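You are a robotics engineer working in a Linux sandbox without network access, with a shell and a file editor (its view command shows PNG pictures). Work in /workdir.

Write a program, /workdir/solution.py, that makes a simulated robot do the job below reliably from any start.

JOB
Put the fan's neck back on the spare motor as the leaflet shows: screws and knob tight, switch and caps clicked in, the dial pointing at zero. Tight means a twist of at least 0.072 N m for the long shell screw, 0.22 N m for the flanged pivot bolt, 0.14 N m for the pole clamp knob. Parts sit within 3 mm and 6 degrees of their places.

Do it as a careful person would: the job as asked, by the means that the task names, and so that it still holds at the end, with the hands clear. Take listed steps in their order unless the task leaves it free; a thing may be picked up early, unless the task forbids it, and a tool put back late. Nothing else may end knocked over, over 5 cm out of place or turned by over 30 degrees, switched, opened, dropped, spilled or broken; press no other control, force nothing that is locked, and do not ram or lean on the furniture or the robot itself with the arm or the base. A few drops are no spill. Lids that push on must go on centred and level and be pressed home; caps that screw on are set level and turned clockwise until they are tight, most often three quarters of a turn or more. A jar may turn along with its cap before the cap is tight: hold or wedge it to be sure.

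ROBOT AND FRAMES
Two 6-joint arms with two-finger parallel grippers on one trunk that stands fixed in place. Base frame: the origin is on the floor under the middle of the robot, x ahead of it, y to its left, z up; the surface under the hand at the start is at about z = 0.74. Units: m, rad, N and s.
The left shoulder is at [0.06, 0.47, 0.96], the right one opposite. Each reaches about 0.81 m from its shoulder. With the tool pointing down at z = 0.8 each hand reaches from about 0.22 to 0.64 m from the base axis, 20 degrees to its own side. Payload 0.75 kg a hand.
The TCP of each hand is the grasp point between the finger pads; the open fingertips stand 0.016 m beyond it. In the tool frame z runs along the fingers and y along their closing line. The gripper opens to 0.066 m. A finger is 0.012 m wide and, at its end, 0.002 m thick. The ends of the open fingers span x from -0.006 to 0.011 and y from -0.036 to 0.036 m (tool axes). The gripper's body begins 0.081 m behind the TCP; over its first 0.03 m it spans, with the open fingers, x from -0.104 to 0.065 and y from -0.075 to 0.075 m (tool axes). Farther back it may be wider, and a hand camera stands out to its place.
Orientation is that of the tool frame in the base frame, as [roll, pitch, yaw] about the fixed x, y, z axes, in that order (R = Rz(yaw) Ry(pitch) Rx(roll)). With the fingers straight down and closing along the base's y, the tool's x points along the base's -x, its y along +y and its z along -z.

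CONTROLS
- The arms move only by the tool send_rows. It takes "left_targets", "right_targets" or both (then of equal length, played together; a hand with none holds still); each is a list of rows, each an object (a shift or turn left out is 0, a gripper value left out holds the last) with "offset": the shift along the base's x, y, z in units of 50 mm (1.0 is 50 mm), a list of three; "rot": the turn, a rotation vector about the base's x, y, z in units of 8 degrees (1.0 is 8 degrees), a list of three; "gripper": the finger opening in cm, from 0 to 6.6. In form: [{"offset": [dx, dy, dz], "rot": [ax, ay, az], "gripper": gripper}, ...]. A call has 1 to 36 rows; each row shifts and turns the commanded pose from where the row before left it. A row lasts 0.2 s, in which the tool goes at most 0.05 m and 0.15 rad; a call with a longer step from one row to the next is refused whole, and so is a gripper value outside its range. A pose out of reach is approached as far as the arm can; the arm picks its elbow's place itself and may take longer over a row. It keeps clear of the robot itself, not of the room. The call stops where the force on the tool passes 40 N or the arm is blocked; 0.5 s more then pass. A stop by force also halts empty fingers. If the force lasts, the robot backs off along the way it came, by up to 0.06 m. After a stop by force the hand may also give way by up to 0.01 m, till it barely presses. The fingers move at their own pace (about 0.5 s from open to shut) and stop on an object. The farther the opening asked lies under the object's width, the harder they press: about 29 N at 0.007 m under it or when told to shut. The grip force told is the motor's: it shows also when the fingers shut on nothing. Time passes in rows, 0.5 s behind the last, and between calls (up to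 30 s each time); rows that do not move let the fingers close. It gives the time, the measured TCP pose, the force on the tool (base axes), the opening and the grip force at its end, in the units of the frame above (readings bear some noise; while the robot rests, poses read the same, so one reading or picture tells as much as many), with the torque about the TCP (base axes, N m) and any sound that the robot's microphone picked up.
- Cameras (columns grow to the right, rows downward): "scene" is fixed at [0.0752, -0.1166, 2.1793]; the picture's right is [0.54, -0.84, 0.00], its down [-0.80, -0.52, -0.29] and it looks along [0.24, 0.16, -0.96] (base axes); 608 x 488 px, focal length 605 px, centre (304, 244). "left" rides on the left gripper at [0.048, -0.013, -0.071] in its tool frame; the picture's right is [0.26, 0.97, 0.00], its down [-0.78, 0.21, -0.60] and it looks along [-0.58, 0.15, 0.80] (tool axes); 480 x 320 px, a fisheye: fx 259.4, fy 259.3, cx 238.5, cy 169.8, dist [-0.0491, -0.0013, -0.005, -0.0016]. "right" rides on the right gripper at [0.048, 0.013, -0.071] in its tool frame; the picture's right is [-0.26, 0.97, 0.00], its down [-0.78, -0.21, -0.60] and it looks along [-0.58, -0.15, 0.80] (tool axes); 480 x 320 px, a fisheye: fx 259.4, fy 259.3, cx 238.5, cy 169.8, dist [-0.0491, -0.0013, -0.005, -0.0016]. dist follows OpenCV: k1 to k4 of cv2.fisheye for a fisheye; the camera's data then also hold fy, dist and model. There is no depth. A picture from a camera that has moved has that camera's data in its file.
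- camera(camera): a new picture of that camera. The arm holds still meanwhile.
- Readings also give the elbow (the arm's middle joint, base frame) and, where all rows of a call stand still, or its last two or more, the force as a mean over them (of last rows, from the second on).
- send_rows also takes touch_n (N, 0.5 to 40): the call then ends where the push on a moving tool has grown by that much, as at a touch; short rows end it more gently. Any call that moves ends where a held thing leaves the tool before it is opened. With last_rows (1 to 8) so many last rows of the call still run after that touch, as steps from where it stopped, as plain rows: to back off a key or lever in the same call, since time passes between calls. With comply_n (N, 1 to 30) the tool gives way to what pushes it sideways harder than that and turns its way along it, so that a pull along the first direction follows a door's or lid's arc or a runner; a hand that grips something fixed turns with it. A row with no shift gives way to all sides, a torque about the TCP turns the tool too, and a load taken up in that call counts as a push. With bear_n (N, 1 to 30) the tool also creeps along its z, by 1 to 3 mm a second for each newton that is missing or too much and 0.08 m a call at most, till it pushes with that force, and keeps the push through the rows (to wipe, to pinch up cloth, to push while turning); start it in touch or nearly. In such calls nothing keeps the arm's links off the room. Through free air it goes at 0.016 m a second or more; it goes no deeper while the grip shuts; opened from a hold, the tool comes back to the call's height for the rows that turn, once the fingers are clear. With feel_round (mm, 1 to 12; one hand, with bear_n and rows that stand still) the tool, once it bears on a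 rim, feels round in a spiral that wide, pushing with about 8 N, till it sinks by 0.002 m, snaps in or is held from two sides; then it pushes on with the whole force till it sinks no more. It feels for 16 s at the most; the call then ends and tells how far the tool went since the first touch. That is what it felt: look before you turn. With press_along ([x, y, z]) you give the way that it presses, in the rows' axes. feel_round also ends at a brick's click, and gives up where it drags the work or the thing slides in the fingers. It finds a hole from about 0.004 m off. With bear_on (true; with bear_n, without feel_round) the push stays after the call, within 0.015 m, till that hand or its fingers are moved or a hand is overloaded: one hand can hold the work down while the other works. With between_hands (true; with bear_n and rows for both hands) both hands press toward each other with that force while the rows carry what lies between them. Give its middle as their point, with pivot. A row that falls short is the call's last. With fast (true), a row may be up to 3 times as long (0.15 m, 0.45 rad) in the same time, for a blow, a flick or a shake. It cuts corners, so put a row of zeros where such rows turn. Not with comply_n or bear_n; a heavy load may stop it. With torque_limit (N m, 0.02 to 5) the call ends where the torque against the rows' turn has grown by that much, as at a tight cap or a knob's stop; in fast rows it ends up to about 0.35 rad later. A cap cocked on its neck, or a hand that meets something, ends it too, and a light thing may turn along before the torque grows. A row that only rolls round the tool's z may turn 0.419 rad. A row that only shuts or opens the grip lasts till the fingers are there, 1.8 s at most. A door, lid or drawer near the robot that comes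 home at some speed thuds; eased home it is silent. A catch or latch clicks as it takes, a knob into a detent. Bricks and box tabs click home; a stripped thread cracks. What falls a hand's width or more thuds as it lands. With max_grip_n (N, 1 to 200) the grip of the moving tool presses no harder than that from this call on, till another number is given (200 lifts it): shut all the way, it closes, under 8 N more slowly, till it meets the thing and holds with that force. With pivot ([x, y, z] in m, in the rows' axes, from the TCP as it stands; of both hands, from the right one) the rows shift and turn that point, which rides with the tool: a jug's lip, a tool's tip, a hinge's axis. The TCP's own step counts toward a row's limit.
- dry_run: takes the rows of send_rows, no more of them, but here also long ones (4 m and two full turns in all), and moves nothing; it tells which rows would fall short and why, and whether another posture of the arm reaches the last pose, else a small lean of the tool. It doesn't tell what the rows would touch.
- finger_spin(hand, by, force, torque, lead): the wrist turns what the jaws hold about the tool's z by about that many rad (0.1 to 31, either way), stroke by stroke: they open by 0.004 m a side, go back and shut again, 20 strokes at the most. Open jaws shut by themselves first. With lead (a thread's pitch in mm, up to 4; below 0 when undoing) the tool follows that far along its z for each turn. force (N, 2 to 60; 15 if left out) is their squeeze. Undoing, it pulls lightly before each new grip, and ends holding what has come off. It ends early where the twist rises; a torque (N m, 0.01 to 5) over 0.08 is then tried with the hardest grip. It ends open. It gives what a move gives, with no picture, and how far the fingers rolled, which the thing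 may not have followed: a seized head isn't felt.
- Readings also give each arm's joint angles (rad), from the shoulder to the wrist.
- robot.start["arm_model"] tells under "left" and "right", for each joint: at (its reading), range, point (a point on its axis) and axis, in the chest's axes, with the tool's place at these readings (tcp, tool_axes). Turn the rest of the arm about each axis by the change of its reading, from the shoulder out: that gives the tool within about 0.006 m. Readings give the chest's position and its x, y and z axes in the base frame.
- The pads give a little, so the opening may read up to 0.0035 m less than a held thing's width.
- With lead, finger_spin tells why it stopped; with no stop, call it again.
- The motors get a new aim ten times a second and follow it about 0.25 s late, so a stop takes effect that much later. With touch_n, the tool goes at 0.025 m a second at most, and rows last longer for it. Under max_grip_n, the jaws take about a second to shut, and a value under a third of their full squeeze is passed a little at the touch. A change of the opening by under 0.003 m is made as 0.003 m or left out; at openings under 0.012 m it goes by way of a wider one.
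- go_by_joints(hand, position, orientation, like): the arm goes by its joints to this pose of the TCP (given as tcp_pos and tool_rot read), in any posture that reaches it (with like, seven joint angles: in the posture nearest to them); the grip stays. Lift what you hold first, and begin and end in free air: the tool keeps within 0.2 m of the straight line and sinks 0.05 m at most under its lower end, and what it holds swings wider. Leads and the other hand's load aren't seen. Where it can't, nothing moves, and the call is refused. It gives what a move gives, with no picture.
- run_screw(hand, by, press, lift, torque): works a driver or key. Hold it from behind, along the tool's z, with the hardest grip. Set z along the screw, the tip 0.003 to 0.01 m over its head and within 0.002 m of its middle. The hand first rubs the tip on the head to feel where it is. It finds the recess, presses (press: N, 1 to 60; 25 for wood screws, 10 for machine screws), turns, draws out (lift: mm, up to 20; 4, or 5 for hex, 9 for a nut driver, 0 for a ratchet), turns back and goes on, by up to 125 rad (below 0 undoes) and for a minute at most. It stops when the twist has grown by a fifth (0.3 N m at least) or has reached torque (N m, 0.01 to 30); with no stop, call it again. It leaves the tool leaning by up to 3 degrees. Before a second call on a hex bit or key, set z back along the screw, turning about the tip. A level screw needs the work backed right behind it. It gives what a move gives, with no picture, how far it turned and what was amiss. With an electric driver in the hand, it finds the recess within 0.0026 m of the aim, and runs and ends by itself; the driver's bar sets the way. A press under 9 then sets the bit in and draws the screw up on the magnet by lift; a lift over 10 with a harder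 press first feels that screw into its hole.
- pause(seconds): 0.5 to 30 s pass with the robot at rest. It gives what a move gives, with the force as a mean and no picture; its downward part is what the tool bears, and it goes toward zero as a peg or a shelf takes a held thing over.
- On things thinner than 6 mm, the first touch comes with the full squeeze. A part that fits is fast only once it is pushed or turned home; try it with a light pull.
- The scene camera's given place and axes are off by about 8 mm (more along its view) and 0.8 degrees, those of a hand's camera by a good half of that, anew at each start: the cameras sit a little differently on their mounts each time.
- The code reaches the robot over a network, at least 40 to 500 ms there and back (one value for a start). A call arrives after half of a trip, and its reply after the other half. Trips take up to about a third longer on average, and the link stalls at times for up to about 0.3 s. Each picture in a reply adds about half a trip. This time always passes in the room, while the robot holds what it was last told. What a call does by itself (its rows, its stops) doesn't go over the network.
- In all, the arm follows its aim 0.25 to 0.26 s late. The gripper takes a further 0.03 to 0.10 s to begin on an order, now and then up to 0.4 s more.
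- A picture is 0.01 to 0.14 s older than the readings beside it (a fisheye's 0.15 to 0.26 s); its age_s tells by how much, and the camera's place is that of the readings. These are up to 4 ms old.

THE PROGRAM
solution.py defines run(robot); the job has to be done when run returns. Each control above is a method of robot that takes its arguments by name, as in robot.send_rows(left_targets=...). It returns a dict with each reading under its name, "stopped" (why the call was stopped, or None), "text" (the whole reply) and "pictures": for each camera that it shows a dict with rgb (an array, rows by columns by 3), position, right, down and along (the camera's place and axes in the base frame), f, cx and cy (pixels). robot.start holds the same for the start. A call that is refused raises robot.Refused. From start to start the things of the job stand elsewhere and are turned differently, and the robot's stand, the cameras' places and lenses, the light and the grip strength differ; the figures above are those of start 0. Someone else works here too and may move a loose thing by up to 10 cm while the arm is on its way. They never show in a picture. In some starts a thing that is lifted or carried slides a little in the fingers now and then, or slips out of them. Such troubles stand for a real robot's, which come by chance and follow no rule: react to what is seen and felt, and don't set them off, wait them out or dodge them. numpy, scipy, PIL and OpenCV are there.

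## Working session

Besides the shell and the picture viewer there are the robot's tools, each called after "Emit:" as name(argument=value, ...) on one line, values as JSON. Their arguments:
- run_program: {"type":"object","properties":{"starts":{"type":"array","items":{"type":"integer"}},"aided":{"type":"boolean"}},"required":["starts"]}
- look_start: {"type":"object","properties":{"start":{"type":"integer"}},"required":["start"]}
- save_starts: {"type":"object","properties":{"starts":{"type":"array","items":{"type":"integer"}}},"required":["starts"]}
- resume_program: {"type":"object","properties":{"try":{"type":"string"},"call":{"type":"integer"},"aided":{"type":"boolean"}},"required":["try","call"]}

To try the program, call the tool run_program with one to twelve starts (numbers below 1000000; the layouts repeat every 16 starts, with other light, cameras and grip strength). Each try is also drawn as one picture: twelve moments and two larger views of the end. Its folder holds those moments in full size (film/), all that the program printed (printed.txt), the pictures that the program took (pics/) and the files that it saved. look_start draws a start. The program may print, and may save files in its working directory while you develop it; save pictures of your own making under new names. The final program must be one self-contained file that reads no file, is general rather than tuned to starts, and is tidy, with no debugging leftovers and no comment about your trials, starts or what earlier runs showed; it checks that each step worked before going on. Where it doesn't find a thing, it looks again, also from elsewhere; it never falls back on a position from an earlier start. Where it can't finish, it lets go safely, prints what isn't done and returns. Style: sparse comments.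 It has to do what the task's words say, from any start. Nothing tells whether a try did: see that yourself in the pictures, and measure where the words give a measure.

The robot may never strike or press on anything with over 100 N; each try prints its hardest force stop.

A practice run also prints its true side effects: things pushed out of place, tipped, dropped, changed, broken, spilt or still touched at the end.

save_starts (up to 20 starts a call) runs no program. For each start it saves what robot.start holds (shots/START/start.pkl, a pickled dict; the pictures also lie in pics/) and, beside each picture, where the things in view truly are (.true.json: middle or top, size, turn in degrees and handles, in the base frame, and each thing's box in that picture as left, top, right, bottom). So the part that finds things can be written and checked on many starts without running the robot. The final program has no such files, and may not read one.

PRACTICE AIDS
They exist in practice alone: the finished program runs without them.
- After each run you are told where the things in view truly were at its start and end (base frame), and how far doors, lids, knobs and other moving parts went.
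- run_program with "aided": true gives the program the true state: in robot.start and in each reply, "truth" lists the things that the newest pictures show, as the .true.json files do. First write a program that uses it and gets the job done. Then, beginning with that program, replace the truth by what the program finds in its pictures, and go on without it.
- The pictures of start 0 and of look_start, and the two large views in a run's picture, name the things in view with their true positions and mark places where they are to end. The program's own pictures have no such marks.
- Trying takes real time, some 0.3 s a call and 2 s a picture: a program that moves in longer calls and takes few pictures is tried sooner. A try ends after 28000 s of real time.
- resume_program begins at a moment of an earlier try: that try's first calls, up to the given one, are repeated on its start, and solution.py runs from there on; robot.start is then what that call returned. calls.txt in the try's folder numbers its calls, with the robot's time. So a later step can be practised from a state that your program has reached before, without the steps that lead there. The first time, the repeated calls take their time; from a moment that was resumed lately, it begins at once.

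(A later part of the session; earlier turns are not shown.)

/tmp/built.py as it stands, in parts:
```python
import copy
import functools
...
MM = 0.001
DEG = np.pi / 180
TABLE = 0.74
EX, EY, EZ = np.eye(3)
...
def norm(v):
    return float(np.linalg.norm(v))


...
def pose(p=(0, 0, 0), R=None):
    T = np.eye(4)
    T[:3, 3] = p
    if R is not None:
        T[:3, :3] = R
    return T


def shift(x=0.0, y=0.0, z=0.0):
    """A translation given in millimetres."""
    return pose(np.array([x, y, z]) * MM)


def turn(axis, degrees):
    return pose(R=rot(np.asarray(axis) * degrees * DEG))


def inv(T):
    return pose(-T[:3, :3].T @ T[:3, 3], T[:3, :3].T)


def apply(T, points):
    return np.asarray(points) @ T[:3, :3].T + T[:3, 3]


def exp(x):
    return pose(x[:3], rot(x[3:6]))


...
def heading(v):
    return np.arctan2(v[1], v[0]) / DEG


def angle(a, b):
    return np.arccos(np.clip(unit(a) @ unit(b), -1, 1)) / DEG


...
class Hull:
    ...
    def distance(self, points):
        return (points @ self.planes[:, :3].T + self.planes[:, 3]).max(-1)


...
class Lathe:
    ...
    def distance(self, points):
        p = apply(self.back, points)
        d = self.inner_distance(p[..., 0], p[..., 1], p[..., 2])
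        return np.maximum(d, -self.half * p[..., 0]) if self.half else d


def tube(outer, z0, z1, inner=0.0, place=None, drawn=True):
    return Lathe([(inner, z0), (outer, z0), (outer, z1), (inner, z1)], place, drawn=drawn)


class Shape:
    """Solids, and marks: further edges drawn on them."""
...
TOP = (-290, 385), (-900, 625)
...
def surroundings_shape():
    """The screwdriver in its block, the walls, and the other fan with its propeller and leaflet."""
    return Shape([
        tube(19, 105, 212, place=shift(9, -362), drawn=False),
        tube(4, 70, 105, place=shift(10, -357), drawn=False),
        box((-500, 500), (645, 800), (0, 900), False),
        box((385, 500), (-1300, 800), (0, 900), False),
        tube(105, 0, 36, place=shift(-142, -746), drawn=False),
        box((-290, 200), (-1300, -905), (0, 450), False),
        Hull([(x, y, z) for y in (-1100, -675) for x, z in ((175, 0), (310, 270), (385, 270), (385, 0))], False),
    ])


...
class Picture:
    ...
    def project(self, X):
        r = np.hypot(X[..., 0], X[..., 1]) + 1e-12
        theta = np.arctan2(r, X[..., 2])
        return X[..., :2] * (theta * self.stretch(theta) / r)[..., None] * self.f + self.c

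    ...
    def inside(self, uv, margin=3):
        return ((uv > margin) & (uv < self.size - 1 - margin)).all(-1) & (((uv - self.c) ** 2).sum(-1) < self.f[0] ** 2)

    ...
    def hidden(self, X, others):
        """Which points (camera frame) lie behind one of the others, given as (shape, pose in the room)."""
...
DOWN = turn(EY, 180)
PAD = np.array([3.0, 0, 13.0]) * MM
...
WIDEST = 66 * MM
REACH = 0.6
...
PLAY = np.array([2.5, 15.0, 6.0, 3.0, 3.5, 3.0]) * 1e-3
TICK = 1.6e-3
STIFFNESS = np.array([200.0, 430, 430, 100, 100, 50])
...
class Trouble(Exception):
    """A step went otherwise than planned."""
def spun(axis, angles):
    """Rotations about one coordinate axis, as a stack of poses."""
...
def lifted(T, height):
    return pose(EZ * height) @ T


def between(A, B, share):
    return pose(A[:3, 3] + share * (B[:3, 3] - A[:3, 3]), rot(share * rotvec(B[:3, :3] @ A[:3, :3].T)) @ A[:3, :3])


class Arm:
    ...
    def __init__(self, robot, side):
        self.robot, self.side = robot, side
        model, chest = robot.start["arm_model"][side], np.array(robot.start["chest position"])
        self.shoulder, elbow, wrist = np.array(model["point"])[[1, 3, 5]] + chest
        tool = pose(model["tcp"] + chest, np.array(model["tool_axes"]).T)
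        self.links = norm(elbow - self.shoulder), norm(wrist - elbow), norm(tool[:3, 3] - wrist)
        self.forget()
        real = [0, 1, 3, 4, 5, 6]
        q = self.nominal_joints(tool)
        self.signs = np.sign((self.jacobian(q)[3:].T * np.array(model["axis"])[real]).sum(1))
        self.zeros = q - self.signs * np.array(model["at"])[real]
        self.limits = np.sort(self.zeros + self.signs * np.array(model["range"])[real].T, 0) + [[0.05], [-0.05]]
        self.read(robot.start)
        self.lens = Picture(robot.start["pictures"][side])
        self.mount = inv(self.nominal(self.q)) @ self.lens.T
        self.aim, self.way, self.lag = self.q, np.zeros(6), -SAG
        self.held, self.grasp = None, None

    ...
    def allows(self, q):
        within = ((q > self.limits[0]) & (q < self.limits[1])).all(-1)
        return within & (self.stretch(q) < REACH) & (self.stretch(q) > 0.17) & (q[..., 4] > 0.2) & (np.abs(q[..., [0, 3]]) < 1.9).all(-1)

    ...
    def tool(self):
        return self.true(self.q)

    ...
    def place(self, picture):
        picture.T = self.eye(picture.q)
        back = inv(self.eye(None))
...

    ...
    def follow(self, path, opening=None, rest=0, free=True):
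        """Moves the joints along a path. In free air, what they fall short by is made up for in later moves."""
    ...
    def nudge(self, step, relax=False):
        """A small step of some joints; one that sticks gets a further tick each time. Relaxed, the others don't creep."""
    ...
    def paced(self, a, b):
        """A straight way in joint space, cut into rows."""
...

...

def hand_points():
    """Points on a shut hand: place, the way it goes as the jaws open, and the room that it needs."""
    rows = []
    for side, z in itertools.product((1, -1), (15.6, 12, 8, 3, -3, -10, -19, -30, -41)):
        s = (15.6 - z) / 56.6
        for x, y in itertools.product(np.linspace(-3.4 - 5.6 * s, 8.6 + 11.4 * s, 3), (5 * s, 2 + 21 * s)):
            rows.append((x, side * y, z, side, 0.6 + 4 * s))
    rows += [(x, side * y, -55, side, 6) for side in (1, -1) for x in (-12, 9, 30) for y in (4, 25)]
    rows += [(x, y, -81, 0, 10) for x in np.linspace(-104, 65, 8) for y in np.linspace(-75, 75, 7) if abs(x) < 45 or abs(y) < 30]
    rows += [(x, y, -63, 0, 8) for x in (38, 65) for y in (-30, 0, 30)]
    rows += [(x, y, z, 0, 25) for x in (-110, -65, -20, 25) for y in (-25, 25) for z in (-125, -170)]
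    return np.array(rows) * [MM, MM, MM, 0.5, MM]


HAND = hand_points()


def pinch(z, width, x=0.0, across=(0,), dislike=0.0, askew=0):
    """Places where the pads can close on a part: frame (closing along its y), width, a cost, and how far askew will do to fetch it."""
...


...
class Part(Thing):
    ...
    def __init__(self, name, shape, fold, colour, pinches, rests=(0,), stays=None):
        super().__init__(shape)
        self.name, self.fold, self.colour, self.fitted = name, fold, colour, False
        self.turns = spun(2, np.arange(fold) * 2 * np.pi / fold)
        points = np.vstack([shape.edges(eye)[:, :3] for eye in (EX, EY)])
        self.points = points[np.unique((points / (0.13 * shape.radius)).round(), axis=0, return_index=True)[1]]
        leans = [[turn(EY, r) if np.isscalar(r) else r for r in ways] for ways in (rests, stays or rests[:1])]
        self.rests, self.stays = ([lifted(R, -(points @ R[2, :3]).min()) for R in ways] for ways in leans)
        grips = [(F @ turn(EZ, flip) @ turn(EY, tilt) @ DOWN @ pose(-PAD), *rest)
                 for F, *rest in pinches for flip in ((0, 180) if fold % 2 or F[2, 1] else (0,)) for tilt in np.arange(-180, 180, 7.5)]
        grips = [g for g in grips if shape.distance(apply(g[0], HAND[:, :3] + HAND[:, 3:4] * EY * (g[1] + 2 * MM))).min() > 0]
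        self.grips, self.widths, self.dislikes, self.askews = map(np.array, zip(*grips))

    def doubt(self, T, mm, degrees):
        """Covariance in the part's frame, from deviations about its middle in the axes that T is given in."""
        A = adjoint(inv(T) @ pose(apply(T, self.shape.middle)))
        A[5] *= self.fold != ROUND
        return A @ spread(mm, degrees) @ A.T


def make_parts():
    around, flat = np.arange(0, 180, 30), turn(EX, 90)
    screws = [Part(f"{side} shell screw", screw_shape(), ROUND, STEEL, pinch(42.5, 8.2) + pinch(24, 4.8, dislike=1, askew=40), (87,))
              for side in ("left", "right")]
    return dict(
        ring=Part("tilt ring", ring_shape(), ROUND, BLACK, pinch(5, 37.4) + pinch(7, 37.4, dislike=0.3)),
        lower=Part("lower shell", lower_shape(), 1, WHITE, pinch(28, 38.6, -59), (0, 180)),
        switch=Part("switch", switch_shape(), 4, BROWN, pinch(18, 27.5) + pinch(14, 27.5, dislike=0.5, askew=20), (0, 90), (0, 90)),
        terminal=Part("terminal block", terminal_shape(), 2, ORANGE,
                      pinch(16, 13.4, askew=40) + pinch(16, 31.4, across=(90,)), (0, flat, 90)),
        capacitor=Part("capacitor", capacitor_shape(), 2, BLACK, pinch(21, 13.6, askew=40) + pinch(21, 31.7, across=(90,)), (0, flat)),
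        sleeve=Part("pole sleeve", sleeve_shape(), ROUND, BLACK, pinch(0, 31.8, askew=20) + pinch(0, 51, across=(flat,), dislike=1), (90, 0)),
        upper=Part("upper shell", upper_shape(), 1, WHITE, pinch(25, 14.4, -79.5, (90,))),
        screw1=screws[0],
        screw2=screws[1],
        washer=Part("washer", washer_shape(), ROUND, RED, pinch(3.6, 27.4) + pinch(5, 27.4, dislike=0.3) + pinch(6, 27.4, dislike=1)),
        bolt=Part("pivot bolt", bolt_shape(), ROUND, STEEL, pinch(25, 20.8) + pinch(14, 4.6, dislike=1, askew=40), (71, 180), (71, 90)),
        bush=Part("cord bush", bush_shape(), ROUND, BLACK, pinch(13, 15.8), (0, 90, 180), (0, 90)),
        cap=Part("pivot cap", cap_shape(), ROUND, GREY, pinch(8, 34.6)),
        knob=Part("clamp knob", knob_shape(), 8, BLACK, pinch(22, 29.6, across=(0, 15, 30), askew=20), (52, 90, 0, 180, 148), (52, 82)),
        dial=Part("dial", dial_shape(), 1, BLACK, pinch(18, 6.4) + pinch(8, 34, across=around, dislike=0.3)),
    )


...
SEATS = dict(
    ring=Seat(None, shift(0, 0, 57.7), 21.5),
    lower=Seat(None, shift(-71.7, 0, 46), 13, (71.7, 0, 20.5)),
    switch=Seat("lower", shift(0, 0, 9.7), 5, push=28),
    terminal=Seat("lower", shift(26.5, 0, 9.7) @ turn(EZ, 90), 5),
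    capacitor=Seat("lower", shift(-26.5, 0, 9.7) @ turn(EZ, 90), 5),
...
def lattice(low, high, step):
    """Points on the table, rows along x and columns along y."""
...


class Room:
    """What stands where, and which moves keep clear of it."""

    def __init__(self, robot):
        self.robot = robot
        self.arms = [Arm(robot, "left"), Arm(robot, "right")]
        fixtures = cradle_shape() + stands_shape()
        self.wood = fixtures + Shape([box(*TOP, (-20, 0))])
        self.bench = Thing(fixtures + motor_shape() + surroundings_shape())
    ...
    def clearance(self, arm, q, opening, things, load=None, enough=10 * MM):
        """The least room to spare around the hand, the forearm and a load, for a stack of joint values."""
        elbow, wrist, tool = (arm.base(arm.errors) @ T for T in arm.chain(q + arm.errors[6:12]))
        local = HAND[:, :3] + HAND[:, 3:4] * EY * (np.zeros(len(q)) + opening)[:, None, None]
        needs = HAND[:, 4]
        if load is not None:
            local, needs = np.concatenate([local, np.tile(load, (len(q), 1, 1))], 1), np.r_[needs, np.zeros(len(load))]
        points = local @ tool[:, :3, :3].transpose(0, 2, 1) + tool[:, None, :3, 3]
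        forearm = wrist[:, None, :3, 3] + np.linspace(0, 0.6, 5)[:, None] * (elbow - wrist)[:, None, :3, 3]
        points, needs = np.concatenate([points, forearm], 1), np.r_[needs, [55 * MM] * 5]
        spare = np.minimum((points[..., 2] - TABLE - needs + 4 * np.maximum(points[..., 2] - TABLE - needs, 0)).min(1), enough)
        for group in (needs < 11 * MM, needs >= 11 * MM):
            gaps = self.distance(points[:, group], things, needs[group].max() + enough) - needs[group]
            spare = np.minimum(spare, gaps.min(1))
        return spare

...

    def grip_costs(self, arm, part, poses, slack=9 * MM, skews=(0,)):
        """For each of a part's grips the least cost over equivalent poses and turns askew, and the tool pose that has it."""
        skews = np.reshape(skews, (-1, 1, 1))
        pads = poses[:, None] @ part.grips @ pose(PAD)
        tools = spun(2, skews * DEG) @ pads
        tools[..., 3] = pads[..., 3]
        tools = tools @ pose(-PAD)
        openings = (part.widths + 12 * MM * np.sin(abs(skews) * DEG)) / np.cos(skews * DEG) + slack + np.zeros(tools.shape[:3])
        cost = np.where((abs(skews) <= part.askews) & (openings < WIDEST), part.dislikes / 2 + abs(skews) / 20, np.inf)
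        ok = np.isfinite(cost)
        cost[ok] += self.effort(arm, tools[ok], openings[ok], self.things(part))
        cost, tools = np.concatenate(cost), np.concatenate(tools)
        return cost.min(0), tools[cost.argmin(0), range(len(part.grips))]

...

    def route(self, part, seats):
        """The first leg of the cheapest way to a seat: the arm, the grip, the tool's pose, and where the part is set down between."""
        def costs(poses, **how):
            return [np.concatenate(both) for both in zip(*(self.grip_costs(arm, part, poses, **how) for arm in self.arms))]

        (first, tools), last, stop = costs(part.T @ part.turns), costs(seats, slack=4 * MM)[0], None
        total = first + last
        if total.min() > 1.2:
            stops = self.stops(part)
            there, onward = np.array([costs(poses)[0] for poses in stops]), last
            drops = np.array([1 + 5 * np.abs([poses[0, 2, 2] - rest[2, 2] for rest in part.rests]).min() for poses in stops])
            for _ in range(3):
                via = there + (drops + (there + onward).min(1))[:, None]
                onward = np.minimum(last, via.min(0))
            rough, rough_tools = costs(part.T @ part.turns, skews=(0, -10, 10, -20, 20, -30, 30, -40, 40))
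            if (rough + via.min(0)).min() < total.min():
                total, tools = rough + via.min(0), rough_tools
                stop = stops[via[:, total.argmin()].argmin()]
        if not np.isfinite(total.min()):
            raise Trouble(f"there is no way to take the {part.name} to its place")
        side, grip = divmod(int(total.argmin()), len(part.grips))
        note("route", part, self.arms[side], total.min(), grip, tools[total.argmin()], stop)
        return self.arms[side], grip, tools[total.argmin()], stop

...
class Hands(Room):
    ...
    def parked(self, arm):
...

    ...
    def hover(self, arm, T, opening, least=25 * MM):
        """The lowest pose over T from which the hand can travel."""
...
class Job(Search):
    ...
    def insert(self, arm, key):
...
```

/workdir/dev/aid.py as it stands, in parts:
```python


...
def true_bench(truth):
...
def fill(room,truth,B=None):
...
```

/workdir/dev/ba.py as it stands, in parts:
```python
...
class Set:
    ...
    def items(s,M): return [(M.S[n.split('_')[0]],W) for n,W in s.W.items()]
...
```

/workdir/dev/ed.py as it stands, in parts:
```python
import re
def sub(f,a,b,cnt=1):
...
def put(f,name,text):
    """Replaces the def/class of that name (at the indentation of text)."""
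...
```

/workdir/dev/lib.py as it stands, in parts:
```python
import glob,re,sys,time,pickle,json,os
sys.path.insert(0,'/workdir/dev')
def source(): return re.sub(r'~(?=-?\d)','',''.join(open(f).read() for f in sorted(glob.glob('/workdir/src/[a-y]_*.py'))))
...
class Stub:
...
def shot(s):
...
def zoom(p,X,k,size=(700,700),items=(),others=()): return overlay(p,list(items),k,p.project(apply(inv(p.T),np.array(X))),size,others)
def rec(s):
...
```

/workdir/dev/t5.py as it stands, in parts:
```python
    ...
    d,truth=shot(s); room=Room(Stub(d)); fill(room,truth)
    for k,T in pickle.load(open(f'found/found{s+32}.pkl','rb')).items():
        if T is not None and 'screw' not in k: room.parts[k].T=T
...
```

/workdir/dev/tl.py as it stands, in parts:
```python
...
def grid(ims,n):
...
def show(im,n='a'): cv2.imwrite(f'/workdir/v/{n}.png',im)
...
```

View /workdir/v/a.png

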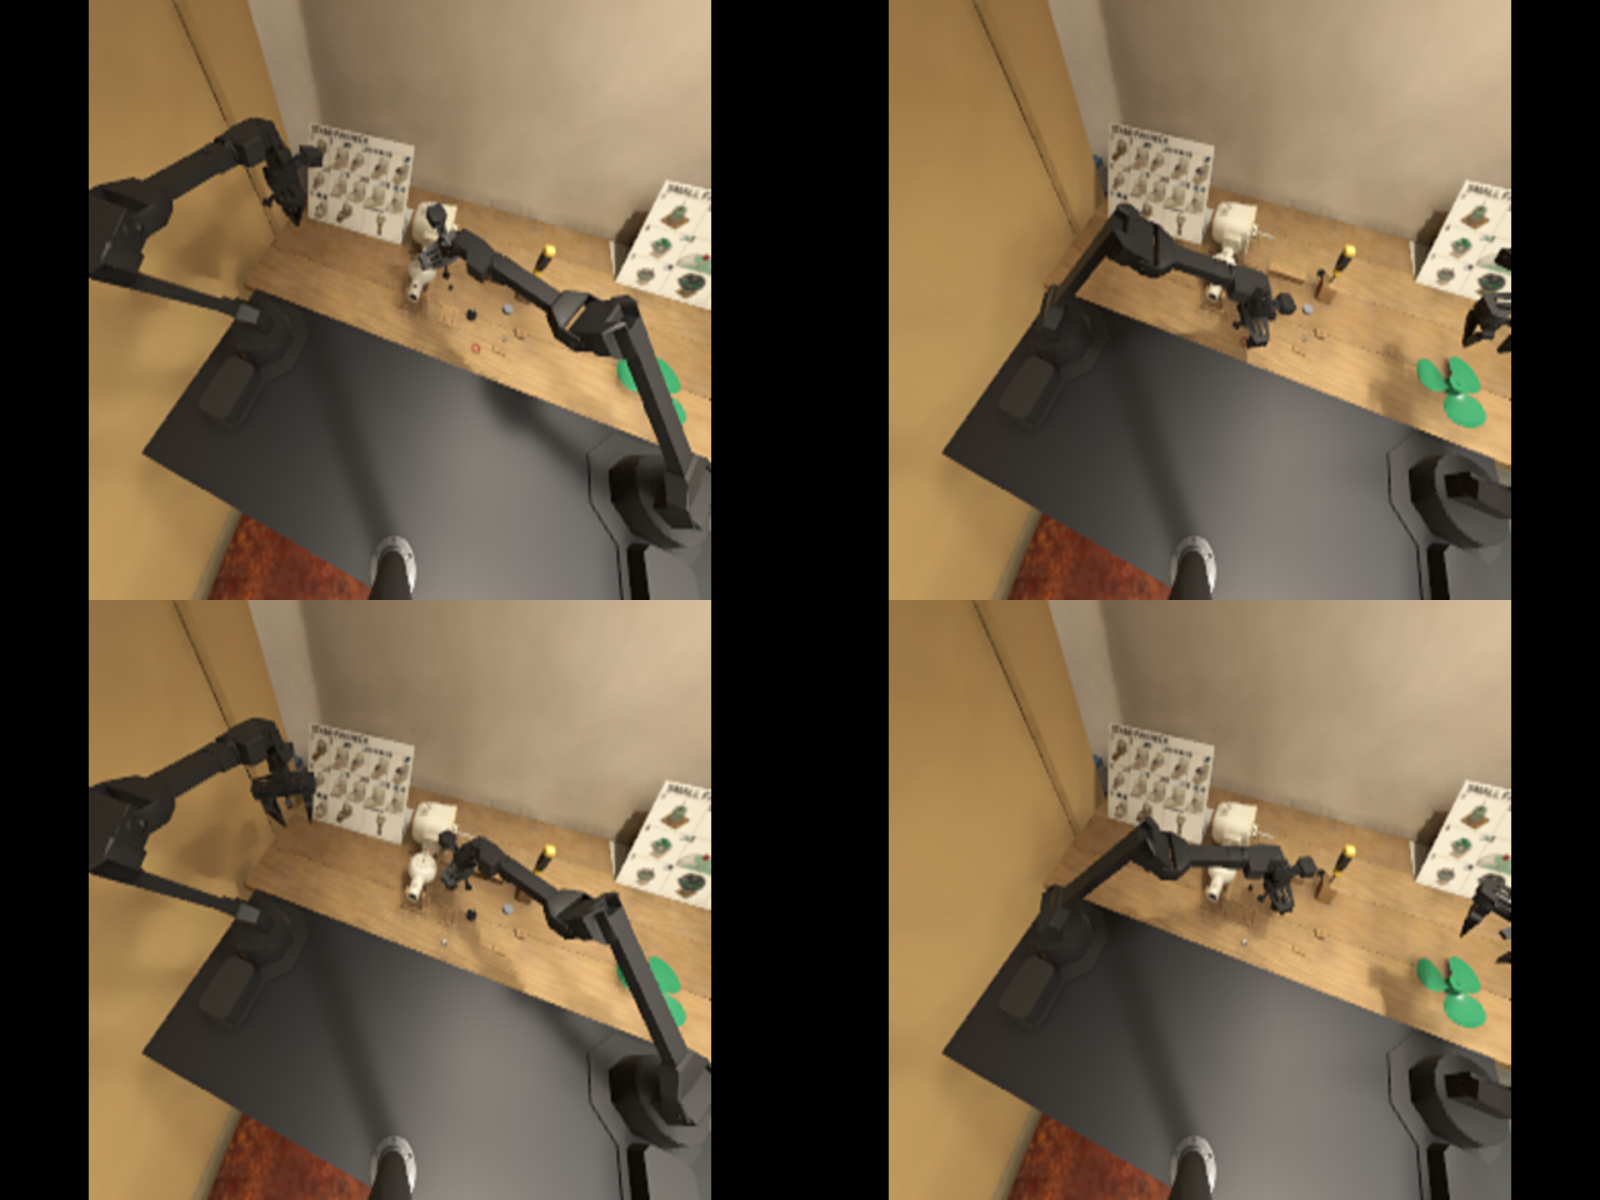

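```bash
cd /workdir/dev; export OMP_NUM_THREADS=1 OPENBLAS_NUM_THREADS=1
cat > /tmp/e.py <<'EOF'
import sys; sys.path.insert(0,'/workdir/dev')
from ed import *
put('e','hand_points','''
def hand_points():
    """Points of a shut hand: place, the way it goes as the jaws open, and the room that it needs."""
    rows = []
    for side, z in itertools.product((1, -1), (15.6, 12, 8, 3, -3, -10, -19, -30, -41)):
        s = (15.6 - z) / 56.6
        for x, y in itertools.product(np.linspace(-3.4 - 5.6 * s, 8.6 + 11.4 * s, 3), (5 * s, 2 + 21 * s)):
            rows.append((x, side * y, z, side, 0.6 + 4 * s))
    rows += [(x, side * y, z, side, 6) for side in (1, -1) for x in (-12, 9, 30) for y, z in ((4, -55), (25, -55), (28, -70))]
    rows += [(x, side * 34, -88, side, 16) for side in (1, -1) for x in (-15, 15)]
    rows += [(x, y, -92, 0, 18) for x in (-22, 0, 22) for y in np.linspace(-46, 46, 5)]
    rows += [(x, y, z, 0, room) for y in (-12, 12) for x, z, room in (
        (-93, -100, 24), (-72, -110, 24), (-45, -118, 22), (50, -76, 19), (48, -95, 23), (-12, -125, 29), (12, -125, 29))]
    rows += [(0, 0, z, 0, 42) for z in (-155, -180)]
    return np.array(rows) * [MM, MM, MM, 0.5, MM]
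''')
sub('f','np.linspace(0, 0.6, 5)[:, None]','np.linspace(0, 0.7, 7)[:, None]')
sub('f','[55 * MM] * 5]','np.linspace(44, 55, 7) * MM]')
put('f','effort','''
    def effort(self, arm, tools, openings, things, sloping=14):
        """A cost for each tool pose; infinite where the hand can't come down to it or its jaws slope too much."""
        cost = np.full(len(tools), np.inf)
        tilt, slope = np.arccos(np.clip(-tools[:, 2, 2], -1, 1)) / DEG, np.abs(tools[:, 2, 1]) / (sloping * DEG)
        ids = np.flatnonzero((tilt < 63) & (slope < 1))
        q, above = arm.joints(tools[ids]), arm.joints(lifted(tools[ids], 35 * MM))
        stretch = np.maximum(arm.stretch(q), arm.stretch(above))
        cost[ids] = ((tilt[ids] / 32) ** 2 + 5 * slope[ids] ** 2 + 0.03 * q[:, 5] ** 2 + np.exp((0.2 - q[:, 4]) / 0.12)
                     + 2 * np.exp((stretch - REACH) / (8 * MM)))
        ok = arm.allows(q) & arm.allows(above) & (np.abs(q[:, 5]) < 2.9) & (stretch < REACH - 3 * MM)
        for joints, weight in ((q, 0.6), (above, 0.4)):
            if ok.any():
                spare = self.clearance(arm, joints[ok], (np.zeros(len(tools)) + openings)[ids[ok]], things, enough=5 * MM)
                cost[ids[ok]] += weight * (1 - spare / (5 * MM)) ** 2
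                ok[ok] = spare >= 0
        cost[ids[~ok]] = np.inf
        return cost
''')
put('f','grip_costs','''
    def grip_costs(self, part, poses, things, slack=9 * MM):
        """For each arm and each of a part's grips the least cost over equivalent poses, and the tool pose that has it."""
        tools, openings = poses[:, None] @ part.grips, np.tile(part.widths, len(poses)) + slack
        cost = np.array([self.effort(arm, np.concatenate(tools), openings, things).reshape(len(poses), -1) for arm in self.arms])
        return cost.min(1) + part.dislikes / 2, tools[cost.argmin(1), range(len(part.grips))]

    def snatch(self, part, things):
        """The cheapest way to take a part, be it askew, which will do for moving it to a better place."""
        pads = (part.T @ part.turns)[:, None] @ part.grips @ pose(PAD)
        upright = (pads[..., 2, 2] < -0.45) & (np.abs(pads[..., 2, 1]) < 0.14)
        pads, grips = pads[upright], np.nonzero(upright)[1]
        skews, slopes = np.mgrid[-50:51:10, -30:31:10].reshape(2, -1, 1) * DEG
        headings, aslant = np.arctan2(pads[:, 1, 1], pads[:, 0, 1]), np.arccos(np.cos(skews) * np.cos(slopes))
        tools = spun(2, headings + skews) @ spun(1, slopes) @ spun(2, -headings) @ pads
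        tools[..., 3] = pads[..., 3]
        openings = (part.widths[grips] + 14 * MM * np.sin(aslant)) / np.cos(aslant) + 7 * MM
        ok = (np.abs(skews) <= part.askews[grips] * DEG) & (openings < WIDEST)
        dislikes = (part.dislikes[grips] + (skews / 0.45) ** 2)[ok]
        tools, openings, grips = tools[ok] @ pose(-PAD), openings[ok], grips[np.nonzero(ok)[1]]
        cost = np.array([self.effort(arm, tools, openings, things, 32) for arm in self.arms]) + dislikes
        if not np.isfinite(cost).any():
            return Take(np.inf)
        side, i = np.unravel_index(cost.argmin(), cost.shape)
        return Take(cost.min(), self.arms[side], grips[i], tools[i], openings[i])
''')
put('f','stops','''
    def stops(self, part, seats, things, sides=(0, 0.07, -0.07, 0.22, -0.2)):
        """Ways to set a part down at roomy places: the equivalent poses, their grips' costs, and the cost from there to a seat."""
        front = apply(self.bench.T, EX * TOP[0][0] * MM)[0]
        points = lattice((max(front + 0.05, 0.26), -0.36), (0.48, 0.55), 0.01).reshape(-1, 3)
        room = self.distance(points + np.array([3, 60])[:, None, None] * MM * EZ, things, part.shape.radius + 32 * MM).min(0)
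        stays = [(stay, 5 * abs(stay[2, 2] - part.resting(stay)[2, 2])) for stay in part.stays]
        if not any(np.allclose(part.resting(part.T), stay) for stay in part.stays):
            stays.append((part.resting(part.T), 2))
        stops, dislikes = [], []
        for side in sides:
            spot = points[(5 * room - np.hypot(points[:, 0] - 0.32, points[:, 1] - side)).argmax()]
            room = room - (np.linalg.norm(points - spot, axis=1) < 0.045)
            for stay, dislike in stays:
                for yaw in np.arange(0, 360 / (part.fold if abs(stay[2, 2]) > 0.99 else 1), 45):
                    T = turn(EZ, yaw) @ stay
                    stops.append(pose(spot - apply(T, part.shape.middle) * [1, 1, 0]) @ T @ part.turns)
                    dislikes.append(1 + dislike)
        there = np.array([self.grip_costs(part, poses, things)[0] for poses in stops])
        onward = self.grip_costs(part, seats, self.things(part), 4 * MM)[0]
        for _ in range(3):
            remaining = (there + onward).min((1, 2)) + dislikes
            onward = np.minimum(onward, (there + remaining[:, None, None]).min(0))
        return np.array(stops), there, remaining
''')
put('f','route','''
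    def route(self, part, seats):
        """How to take a part on its cheapest way to a seat, and the stops if it has to be set down between."""
        things, stops = self.things(part), None
        first, tools = self.grip_costs(part, part.T @ part.turns, things)
        total = first + self.grip_costs(part, seats, things, 4 * MM)[0]
        if total.min() > 1.5:
            stops = _, there, remaining = self.stops(part, seats, things)
            via = first + (there + remaining[:, None, None]).min(0)
            if min(via.min(), total.min()) > remaining.min() + 3:
                take = self.snatch(part, things)
                if take.cost + remaining.min() + 2.5 < min(via.min(), total.min()):
                    return take, stops
            total, stops = (via, stops) if via.min() < total.min() else (total, None)
        side, grip = np.unravel_index(total.argmin(), total.shape)
        return Take(total.min(), self.arms[side], grip, tools[side, grip], part.widths[grip] + 7 * MM), stops
''')
put('f','travel','''
    def way(self, arm, goal, width):
        """A path to joint values over and round whatever stands between."""
        load, things = None if arm.held is None else apply(arm.grasp, arm.held.points), self.things()
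        ends = self.clearance(arm, np.array([arm.q, goal]), width, things, load, 25 * MM)
        ways = []
        for swing, rise in itertools.product((0, 0.3, -0.3), (0, 0.06, 0.12, 0.2, 0.3, 0.45, 0.6)):
            stops = [arm.q, *(np.clip(q + rise * np.array([swing, -1, 0, 0, 1, 0]), *arm.limits) for q in (arm.q, goal) if rise), goal]
            path = sum((arm.paced(a, b) for a, b in zip(stops, stops[1:])), [])
            fine = np.vstack([np.linspace(a, b, 2, endpoint=False) for a, b in zip([arm.q, *path], path)])
            gone = np.r_[0, np.cumsum(np.abs(np.diff(fine, axis=0)) @ [0.5, 0.5, 0.35, 0.2, 0.2, 0.1])]
            wanted = np.minimum(np.minimum(ends[0] + gone / 5, ends[1] + (gone[-1] - gone) / 5), 25 * MM) - 3 * MM
            spare = self.clearance(arm, fine, width, things, load, 25 * MM)
            if spare.min() > min(ends.min(), 0) - 3 * MM:
                if (spare > wanted).all():
                    return path
                ways.append(((spare - wanted / 2).min() + spare.min(), path))
        if not ways:
            raise Trouble("there is no clear way")
        return max(ways, key=lambda way: way[0])[1]

    def travel(self, arm, goal, opening=None):
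        if opening is not None and opening < arm.width - 8 * MM:
            arm.grip(opening)
        arm.follow(self.way(arm, goal, max(arm.width, opening or 0)), opening, free=False)
        arm.nudge(np.zeros(6))
''')
sub('f','class Room:','Take = collections.namedtuple("Take", "cost arm grip tool opening", defaults=[None] * 4)\n\n\nclass Room:')
sub('a','import copy','import collections\nimport copy')
sub('e','    def doubt(','''    def resting(self, T):
        """The rest that is nearest to a pose."""
        return max(self.rests, key=lambda rest: ((T @ self.turns)[:, 2, :3] @ rest[2, :3]).max())

    def doubt(''')
sub('e','pinch(14, 4.6, dislike=1, askew=40)','pinch(14, 4.6, dislike=1, askew=50)')
EOF
python /tmp/e.py
cat > t3.py <<'EOF'
import lib
from lib import *
tl=lambda T:round(angle(T[:3,2],-EZ))
def leg(room,p,take,stops,seats):
    arm=take.arm; grasp=inv(take.tool)@p.T; sl=round(np.degrees(np.arcsin(abs(take.tool[2,1])))); ex=take.opening-p.widths[take.grip]-.007
    txt='%s%d'%(arm.side[0].upper(),tl(take.tool))+('[s%d+%d]'%(sl,ex*1e3) if ex>.001 else '')+'*'*int(p.dislikes[take.grip]>.4)
    arm.q=room.parked(arm)
    try: room.way(arm,arm.joints(room.hover(arm,take.tool,take.opening,.03)),take.opening)
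    except Trouble: txt+='NOWAY'
    poses,rem=(seats[None],np.zeros(1)) if stops is None else (stops[0],stops[2])
    tools=poses@inv(grasp); c=room.effort(arm,np.concatenate(tools),take.opening-.003,room.things(p),32).reshape(len(poses),-1)+np.minimum(rem,30)[:,None]
    if not np.isfinite(c.min()): raise Trouble(txt+'nodown')
    i=np.unravel_index(c.argmin(),c.shape); p.T=poses[i]; rest=p.resting(p.T)
    if stops is not None and abs(rest[2,2]-p.T[2,2])>.01: p.T=pose([*p.T[:2,3],TABLE])@turn(EZ,heading(p.T[:3,2]))@rest
    return txt+'/%d'%tl(tools[i])
for s in map(int,sys.argv[1:]):
    d,truth=shot(s); room=Job(Stub(d)); fill(room,truth); out=[]; t0=time.time()
    for k,T in pickle.load(open(f'found/found{s+32}.pkl','rb')).items():
        if T is not None and 'screw' not in k: room.parts[k].T=T
    for k,seat in SEATS.items():
        if k=='lower':
            L=room.bench.T@seat.T; ghost=[(room.parts['lower'].shape,L),(room.parts['upper'].shape,L@SEATS['upper'].T)]; fixed=room.things(*room.parts.values())
            for kk,p in room.parts.items():
                if kk in('ring','lower','screw1','screw2') or room.distance(apply(p.T,p.points),ghost,.13).min()>=.13: continue
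                a,b=room.snatch(p,fixed).cost,room.snatch(p,fixed+ghost[:1+(list(SEATS).index(kk)>6)]).cost
                if b>a+1.5:
                    take=room.snatch(p,room.things(p)); out.append('EARLY %s %.1f %.1f %.1f '%(kk,a,b,take.cost))
                    if take.arm: out[-1]+=leg(room,p,take,room.stops(p,L[None],room.things(p)+ghost,(.3,.38,-.25)),None)
        p=room.parts[k]; S=(room.parts[seat.base] if seat.base else room.bench).T@seat.T; txt=k[:4]+':'; worst=0
        try:
            for i in range(5):
                seats=lifted(S,seat.drop)@p.turns
                take,stops=room.route(p,seats); worst=max(worst,take.cost)
                if not np.isfinite(take.cost): raise Trouble('')
                txt+=leg(room,p,take,stops,seats)
                if stops is None: break
        except Trouble as e: txt+=str(e)+'!!!'; worst=99
        p.T=S
        if worst>float(os.environ.get('W',4)) or '[' in txt or 'NOWAY' in txt: out.append(txt+'(%.0f)'%worst)
    print(s,*out,'%.1fs'%(time.time()-t0),flush=True)
EOF
(python t3.py 0 1 2 3 4 5 6 7 > /tmp/a.txt 2>&1 &  python t3.py 8 9 10 11 12 13 14 15 > /tmp/b.txt 2>&1; wait); cat /tmp/a.txt /tmp/b.txt
```

```text
0 EARLY bolt 0.5 3.9 0.5 L4/4 swit:L10[s10+2]/10L0/0L0/0L0/0L0/0(1) term:R36[s20+7]/36L0/0(3) 23.4s
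1 capa:R45/45L0/0(6) 22.9s
2 bolt:L16[s11+2]/13L41/30(3) knob:R39[s10+2]/16L30/23(3) 21.6s
3 bolt:L27[s7+2]/27L41/30(3) 19.4s
4 13.3s
5 bolt:!!!(99) 26.3s
6 capa:L22[s0+5]/23L0/0(2) bolt:!!!(99) 46.6s
7 knob:!!!(99) 84.4s
8 slee:!!!(99) bolt:R4/4L41/30(5) 28.6s
9 swit:L13[s10+2]/12L8/8L0/0L0/0L0/0(1) bolt:R5/4L41/30(5) knob:L45/45(4) 19.9s
10 swit:R10[s10+2]/10R0/0R0/0R0/0R0/0(1) capa:R18[s10+2]/18L0/0(1) slee:!!!(99) 31.6s
11 knob:R15nodown!!!(99) 18.0s
12 swit:L12[s10+2]/12R0/0R0/0R0/0R0/0(1) slee:!!!(99) knob:R45/45(5) 28.3s
13 swit:R0/0R45/45(4) slee:R25[s10+2]/23L0/0(1) bolt:R19/19R34/38(5) 25.1s
14 EARLY switch 0.3 2.2 0.3 L15/15 capa:R31[s10+6]/31L0/0(3) bolt:R12*/12L41/30(6) 34.3s
15 26.4s
```

```bash
cd /workdir/dev; export OMP_NUM_THREADS=1 OPENBLAS_NUM_THREADS=1
cat > /tmp/e.py <<'EOF'
import sys; sys.path.insert(0,'/workdir/dev')
from ed import *
sub('f','''            if min(via.min(), total.min()) > remaining.min() + 3:
                take = self.snatch(part, things)
                if take.cost + remaining.min() + 2.5 < min(via.min(), total.min()):
''','''            moved = remaining[[part.resting(T) is part.resting(part.T) for T in stops[0][:, 0]]].min() + 2
            if moved < min(via.min(), total.min()):
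                take = self.snatch(part, things)
                if take.cost + moved < min(via.min(), total.min()):
''')
sub('e','''pinch(0, 31.8, askew=20) + pinch(0, 51, across=(flat,), dislike=1), (90, 0)),''','''pinch(0, 31.8, askew=20) + pinch(0, 51, across=(flat,), dislike=1, askew=10)
                    + pinch(-19, 31.8, dislike=1, askew=20) + pinch(19, 31.8, dislike=1, askew=20), (90, 0)),''')
EOF
python /tmp/e.py
cat > t6.py <<'EOF'
from lib import *
for a in sys.argv[1:]:
    s,key=a.split(':'); s=int(s)
    d,truth=shot(s); room=Room(Stub(d)); fill(room,truth)
    for k,T in pickle.load(open(f'found/found{s+32}.pkl','rb')).items():
        if T is not None and 'screw' not in k: room.parts[k].T=T
    p=room.parts[key]; things=room.things(*[q for k,q in room.parts.items() if not('screw' in k and key=='sleeve')]); print(s,key,apply(inv(room.bench.T)@p.T,p.shape.middle)*1e3,heading(p.T[:3,2]))
    def eff(arm,tools,op,things,sl):
        q=arm.joints(tools); ids=np.flatnonzero(arm.allows(q)&(tools[:,2,2]<-.3))[::3]
        if len(ids):
            sp=np.concatenate([room.clearance(arm,q[i],op[i],things) for i in np.array_split(ids,1+len(ids)//2000)])
            for i,v in zip(ids[np.argsort(-sp)[:2]],-np.sort(-sp)):
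                P=apply(tools[i],HAND[:,:3]+HAND[:,3:4]*EY*op[i]); g=np.minimum(room.distance(P,things,.06),P[:,2]-TABLE)-HAND[:,4]; j=g.argmin()
                print('  ',arm.side,'spare %.1f above %.1f tilt %.0f az %.0f slope %.0f stretch %.3f w %.0f'%(v*1e3,room.clearance(arm,arm.joints(lifted(tools[i:i+1],.035)),op[i],things)[0]*1e3,angle(tools[i][:3,2],-EZ),heading(tools[i][:3,2]),np.degrees(np.arcsin(tools[i][2,1])),arm.stretch(q[i]),op[i]*1e3),HAND[j,:3]*1e3,(apply(inv(room.bench.T),P[j])*1e3).round(),'q5 %.1f'%q[i,5])
        return np.full(len(tools),np.inf)
    room.effort=eff; room.snatch(p,things)
EOF
python t6.py 5:bolt 6:bolt 7:knob 8:sleeve 10:sleeve 12:sleeve
python - <<'EOF'
from lib import *
for s in range(16):
    d,t=shot(s); B=true_bench(t); print([(np.round((np.array(x['handles'][0])-B[:3,3])*1e3).tolist(),x['tilt']) for x in t if 'driver' in x['name']],end='')
EOF
```

```text
5 bolt [-134.   -6.   17.] -104.0
   left spare -3.7 above -1.9 tilt 35 az -140 slope -10 stretch 0.491 w 31 [ -6.82 -14.84 -19.  ] [-99. -18.  43.] q5 -0.6
   left spare -4.0 above -2.6 tilt 19 az -154 slope 0 stretch 0.491 w 31 [ -9. -23. -41.] [-145.   32.   72.] q5 2.2
   right spare -6.4 above -6.2 tilt 58 az 99 slope 20 stretch 0.549 w 18 [  3.91  11.5  -10.  ] [-150.  -24.   35.] q5 -1.5
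   right spare -7.2 above -7.6 tilt 49 az 96 slope -30 stretch 0.551 w 36 [-5.24  8.9  -3.  ] [-157.  -28.   18.] q5 -2.3
6 bolt [  54.33 -334.65    6.44] 49.67713199034549
   left spare -4.5 above -2.5 tilt 32 az -48 slope 31 stretch 0.582 w 39 [ 8.6 -2.  15.6] [  51. -312.   -4.] q5 1.4
   left spare -4.7 above -3.8 tilt 36 az -64 slope -31 stretch 0.575 w 21 [-3.4  2.  15.6] [  49. -326.   -4.] q5 -1.5
   right spare -10.3 above -8.6 tilt 52 az 105 slope 19 stretch 0.564 w 27 [  5.5  23.  -41. ] [  29. -377.   50.] q5 -1.5
   right spare -12.0 above -4.0 tilt 43 az 105 slope -29 stretch 0.563 w 23 [ -9. -23. -41.] [  29. -368.   56.] q5 2.2
7 knob [ 133.46 -262.69   13.09] -173.1594635298817
   right spare -12.7 above -10.5 tilt 61 az 20 slope -10 stretch 0.564 w 40 [  12.  -12. -125.] [  22. -317.   84.] q5 1.6
   right spare -13.3 above -8.5 tilt 55 az 20 slope -20 stretch 0.569 w 45 [ -93.   12. -100.] [ -13. -285.   11.] q5 -1.4
8 sleeve [ 111.59 -189.76   16.35] -45.47297186088558
   left spare -2.9 above -2.7 tilt 46 az -16 slope 10 stretch 0.573 w 47 [ -7.91  18.92 -30.  ] [ 106. -148.   61.] q5 -0.8
   left spare -3.3 above -4.6 tilt 31 az -29 slope 10 stretch 0.582 w 42 [ 13.76 -11.5  -10.  ] [  59. -186.   25.] q5 0.1
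10 sleeve [ 124.39 -139.34   16.08] -0.17044601141518095
   right spare 10.0 above 3.0 tilt 39 az 33 slope -10 stretch 0.558 w 47 [-3.4  2.  15.6] [ 110. -163.    6.] q5 -2.7
   right spare 8.5 above 3.6 tilt 30 az 20 slope 0 stretch 0.588 w 46 [ 20. -23. -41.] [  78. -100.   71.] q5 -2.7
12 sleeve [ 118.66 -147.65   15.56] -80.70967128066448
   left spare -17.1 above -17.1 tilt 52 az -34 slope 30 stretch 0.570 w 56 [ 48.  12. -95.] [ 58. -78.  60.] q5 0.2
   left spare -24.8 above -32.3 tilt 47 az -28 slope -30 stretch 0.567 w 56 [ -93.  -12. -100.] [ 43. -24.  49.] q5 -3.0
[([9.0, -359.0, 164.0], 86)][([9.0, -359.0, 164.0], 86)][([9.0, -359.0, 164.0], 86)][([9.0, -359.0, 164.0], 86)][([9.0, -359.0, 164.0], 86)][([9.0, -359.0, 164.0], 86)][([9.0, -359.0, 164.0], 86)][([9.0, -359.0, 164.0], 86)][([9.0, -359.0, 164.0], 86)][([9.0, -359.0, 164.0], 86)][([9.0, -359.0, 164.0], 86)][([9.0, -359.0, 164.0], 86)][([9.0, -359.0, 164.0], 86)][([9.0, -359.0, 164.0], 86)][([9.0, -359.0, 164.0], 86)][([9.0, -359.0, 164.0], 86)]
```

```bash
cd /workdir/dev; export OMP_NUM_THREADS=1 OPENBLAS_NUM_THREADS=1
cat > /tmp/e.py <<'EOF'
import sys; sys.path.insert(0,'/workdir/dev')
from ed import *
sub('e','''pinch(0, 31.8, askew=20) + pinch(0, 51, across=(flat,), dislike=1, askew=10)
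                    + pinch(-19, 31.8, dislike=1, askew=20) + pinch(19, 31.8, dislike=1, askew=20), (90, 0)),''','''pinch(0, 31.8, askew=40) + pinch(0, 51, across=(flat,), dislike=1, askew=10)
                    + pinch(-17, 31.8, dislike=1, askew=20) + pinch(17, 31.8, dislike=1, askew=20), (90, 0)),''')
sub('e','''pinch(25, 20.8) + pinch(14, 4.6, dislike=1, askew=50), (71, 180), (71, 90)),''','''pinch(25, 20.8) + pinch(14, 4.6, dislike=1, askew=50)
                  + pinch(26.5, 8, -7, (turn(EY, 19) @ flat,), dislike=2, askew=20), (71, 180), (71, 90)),''')
EOF
python /tmp/e.py; sed -i 's/\[::3\]//' t6.py
python t6.py 5:bolt 6:bolt 7:knob 8:sleeve 12:sleeve
python - <<'EOF'
from lib import *
s=7
d,truth=shot(s); room=Room(Stub(d)); fill(room,truth); p=room.parts['knob']; arm=room.arms[1]; things=room.things(*room.parts.values()); print(arm.limits,arm.links)
for az in (0,10,60,70,80):
  for t in (45,52,58):
    T=pose(apply(p.T,[0,0,.022]))@turn(EZ,az)@turn(EY,-t)@DOWN@pose(-PAD); q=arm.joints(T)
    print(az,t,q,'%.3f'%arm.stretch(q),arm.allows(q),room.clearance(arm,q[None],.037,things)*1e3)
EOF
```

```text
5 bolt [-134.   -6.   17.] -104.0
   left spare 5.7 above 5.7 tilt 24 az 137 slope 15 stretch 0.568 w 24 [12.35 -8.9  -3.  ] [-138.  -40.   38.] q5 -0.7
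   left spare 5.4 above 5.4 tilt 27 az 138 slope 18 stretch 0.575 w 24 [ 8.6 -2.  15.6] [-140.  -28.   22.] q5 -0.8
   right spare 2.2 above 3.1 tilt 28 az 99 slope -28 stretch 0.586 w 27 [ -7.91  -4.03 -30.  ] [-140.  -20.   74.] q5 -2.3
   right spare 1.8 above 1.8 tilt 30 az 104 slope -28 stretch 0.588 w 25 [-4.65  6.67  3.  ] [-143.  -36.   28.] q5 -2.2
6 bolt [  54.33 -334.65    6.44] 49.67713199034549
   left spare 3.6 above 4.4 tilt 39 az -77 slope -9 stretch 0.580 w 21 [ -5.93 -11.5  -10.  ] [  39. -327.   44.] q5 0.7
   left spare 3.1 above 4.6 tilt 42 az -78 slope 19 stretch 0.571 w 21 [ -6.82 -14.84 -19.  ] [  68. -287.   26.] q5 -2.5
   right spare -1.3 above -1.3 tilt 52 az 99 slope 35 stretch 0.560 w 27 [ 17.78 -18.92 -30.  ] [  38. -377.   31.] q5 0.5
   right spare -1.6 above -2.7 tilt 47 az 102 slope 35 stretch 0.568 w 25 [ 50.  12. -76.] [  43. -374.  104.] q5 0.5
7 knob [ 133.46 -262.69   13.09] -173.1594635298817
   right spare -11.5 above -11.3 tilt 55 az 20 slope 20 stretch 0.570 w 48 [ 50. -12. -76.] [  36. -289.   34.] q5 1.7
   right spare -11.5 above -11.4 tilt 55 az 20 slope 20 stretch 0.570 w 45 [ 50. -12. -76.] [  36. -289.   34.] q5 1.7
8 sleeve [ 111.59 -189.76   16.35] -45.47297186088558
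   left spare 8.9 above -4.8 tilt 46 az -15 slope 10 stretch 0.570 w 61 [ -93.  -12. -100.] [ -34. -162.   27.] q5 1.9
   left spare 3.0 above -2.8 tilt 38 az -18 slope 10 stretch 0.583 w 61 [ 20. -23. -41.] [  98. -126.   59.] q5 2.2
12 sleeve [ 118.66 -147.65   15.56] -80.70967128066448
   left spare -18.4 above -18.4 tilt 47 az -18 slope -30 stretch 0.576 w 62 [ -93.  -12. -100.] [ 23. -39.  49.] q5 2.9
   left spare -22.4 above -26.0 tilt 52 az -24 slope -30 stretch 0.559 w 62 [-15. -34. -88.] [ 86. -66.  99.] q5 2.6
[[-3.   -3.14 -0.11 -3.   -1.78 -3.  ]
 [ 3.   -0.2   2.86  3.    2.15  3.01]] (0.30582911895370585, 0.3000575444810545, 0.19973149476234336)
0 45 [ 0.79  0.07  0.   -0.64  0.99  1.01] 0.606 False [-2.71]
0 52 [ 0.81  0.11  0.   -0.8   0.92  1.13] 0.606 False [-5.18]
0 58 [ 0.82  0.02  0.24 -1.04  0.81  1.39] 0.602 False [-15.9]
10 45 [ 0.75 -0.03  0.21 -0.58  0.78  0.87] 0.603 False [1.74]
10 52 [ 0.77 -0.12  0.46 -0.89  0.61  1.19] 0.590 False [-5.44]
10 58 [ 0.78 -0.14  0.57 -1.2   0.55  1.49] 0.581 False [-15.9]
60 45 [ 0.54 -0.09  0.33  0.57  0.69 -0.83] 0.598 False [-13.]
60 52 [ 0.53 -0.15  0.54  0.89  0.53 -1.15] 0.584 False [-6.39]
60 58 [ 0.52 -0.17  0.64  1.25  0.47 -1.51] 0.575 False [-9.29]
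70 45 [ 0.51  0.07  0.    0.61  0.94 -0.94] 0.606 False [-0.22]
70 52 [ 0.49 -0.02  0.25  0.85  0.78 -1.19] 0.601 False [3.02]
70 58 [ 0.48 -0.06  0.4   1.1   0.7  -1.44] 0.594 False [1.3]
80 45 [ 0.48  0.07  0.    0.69  1.07 -1.12] 0.606 False [-2.76]
80 52 [ 0.46  0.1   0.    0.85  1.01 -1.24] 0.606 False [0.59]
80 58 [ 0.44  0.13  0.    0.99  0.98 -1.34] 0.606 False [4.49]
```

```bash
cd /workdir/dev; export OMP_NUM_THREADS=1 OPENBLAS_NUM_THREADS=1
cat > /tmp/e.py <<'EOF'
import sys; sys.path.insert(0,'/workdir/dev')
from ed import *
sub('d','.T, 0) + [[0.05], [-0.05]]','.T, 0) + [[1], [-1]] * LEEWAY')
sub('d','TICK = 1.6e-3','LEEWAY = np.array([0.05, 0.003, 0.05, 0.05, 0.05, 0.05])\nTICK = 1.6e-3')
sub('b','tube(19, 105, 212, place=shift(9, -362), drawn=False)','tube(15, 105, 211, place=shift(9, -357), drawn=False)')
sub('e','rows += [(0, 0, z, 0, 42) for z in (-155, -180)]','rows += [(0, 0, z, 0, 39) for z in (-150, -175)]')
sub('f','np.linspace(44, 55, 7)','np.linspace(41, 52, 7)')
sub('e','''pinch(17, 31.8, dislike=1, askew=20), (90, 0)),''','''pinch(17, 31.8, dislike=1, askew=20)
                    + pinch(-22, 7, 13.5, (90,), 3, 60) + pinch(22, 7, 13.5, (90,), 3, 60), (90, 0)),''')
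sub('e','if fold % 2 or F[2, 1] else (0,))','if fold % 2 or F[2, 1] or F[0, 3] else (0,))')
sub('f','np.mgrid[-50:51:10,','np.mgrid[-60:61:10,')
sub('f','self.effort(arm, tools, openings, things, 32) for arm','self.effort(arm, tools, openings, [*things, (part.shape, part.T)], 32) for arm')
EOF
python /tmp/e.py; python t6.py 7:knob 8:sleeve 12:sleeve
python - <<'EOF'
from lib import *
ims=[]
for s in (44,40,39):
    job,P=rec(s); X=apply(job.bench.T,[.1,-.15,.05] if s!=39 else [.01,-.36,.14])
    P=[p for p in P if p.inside(p.project(apply(inv(p.T),X[None])),30)[0] and not p.hidden(apply(inv(p.T),X[None]),[])[0]]; P.sort(key=lambda p:norm(p.T[:3,3]-X))
    ims+=[zoom(p,X,3,(480,480),[(job.bench.shape,job.bench.T),(Shape([tube(4,60,155,place=shift(108,0,66)@turn(EX,90)),tube(22,60,90,place=shift(108,0,66)@turn(EX,90)),tube(68,0,72,place=shift(108,0,66)@turn(EX,90)),tube(15,105,211,place=shift(9,-357))]),job.bench.T)]) for p in P[:3]]
show(grid(ims,3))
EOF
```

```text
7 knob [ 133.46 -262.69   13.09] -173.1594635298817
   right spare -2.6 above -2.6 tilt 53 az 58 slope 10 stretch 0.579 w 45 [ 48.  12. -95.] [  56. -346.   54.] q5 -1.0
   right spare -2.6 above -2.6 tilt 53 az 58 slope 10 stretch 0.579 w 41 [ 48.  12. -95.] [  56. -346.   53.] q5 -1.0
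8 sleeve [ 111.59 -189.76   16.35] -45.47297186088558
   left spare 2.1 above -4.8 tilt 46 az -15 slope 10 stretch 0.570 w 61 [-4.65 -1.11  3.  ] [ 102. -157.   13.] q5 1.9
   left spare 1.9 above -4.6 tilt 38 az -18 slope -10 stretch 0.587 w 61 [10.13  0.67  8.  ] [ 106. -158.   11.] q5 -0.9
12 sleeve [ 118.66 -147.65   15.56] -80.70967128066448
   left spare -9.8 above -9.8 tilt 47 az -28 slope 30 stretch 0.584 w 56 [ 48.  12. -95.] [ 55. -85.  72.] q5 0.2
   left spare -10.4 above -13.5 tilt 62 az -10 slope 20 stretch 0.544 w 48 [  9.  28. -70.] [ 45. -67.  68.] q5 -1.6
   right spare -20.3 above -0.2 tilt 64 az 23 slope -30 stretch 0.568 w 52 [ 50. -12. -76.] [  36. -242.   25.] q5 1.4
   right spare -22.0 above -2.2 tilt 62 az 28 slope -20 stretch 0.565 w 48 [ 50. -12. -76.] [  37. -243.   23.] q5 1.5
```

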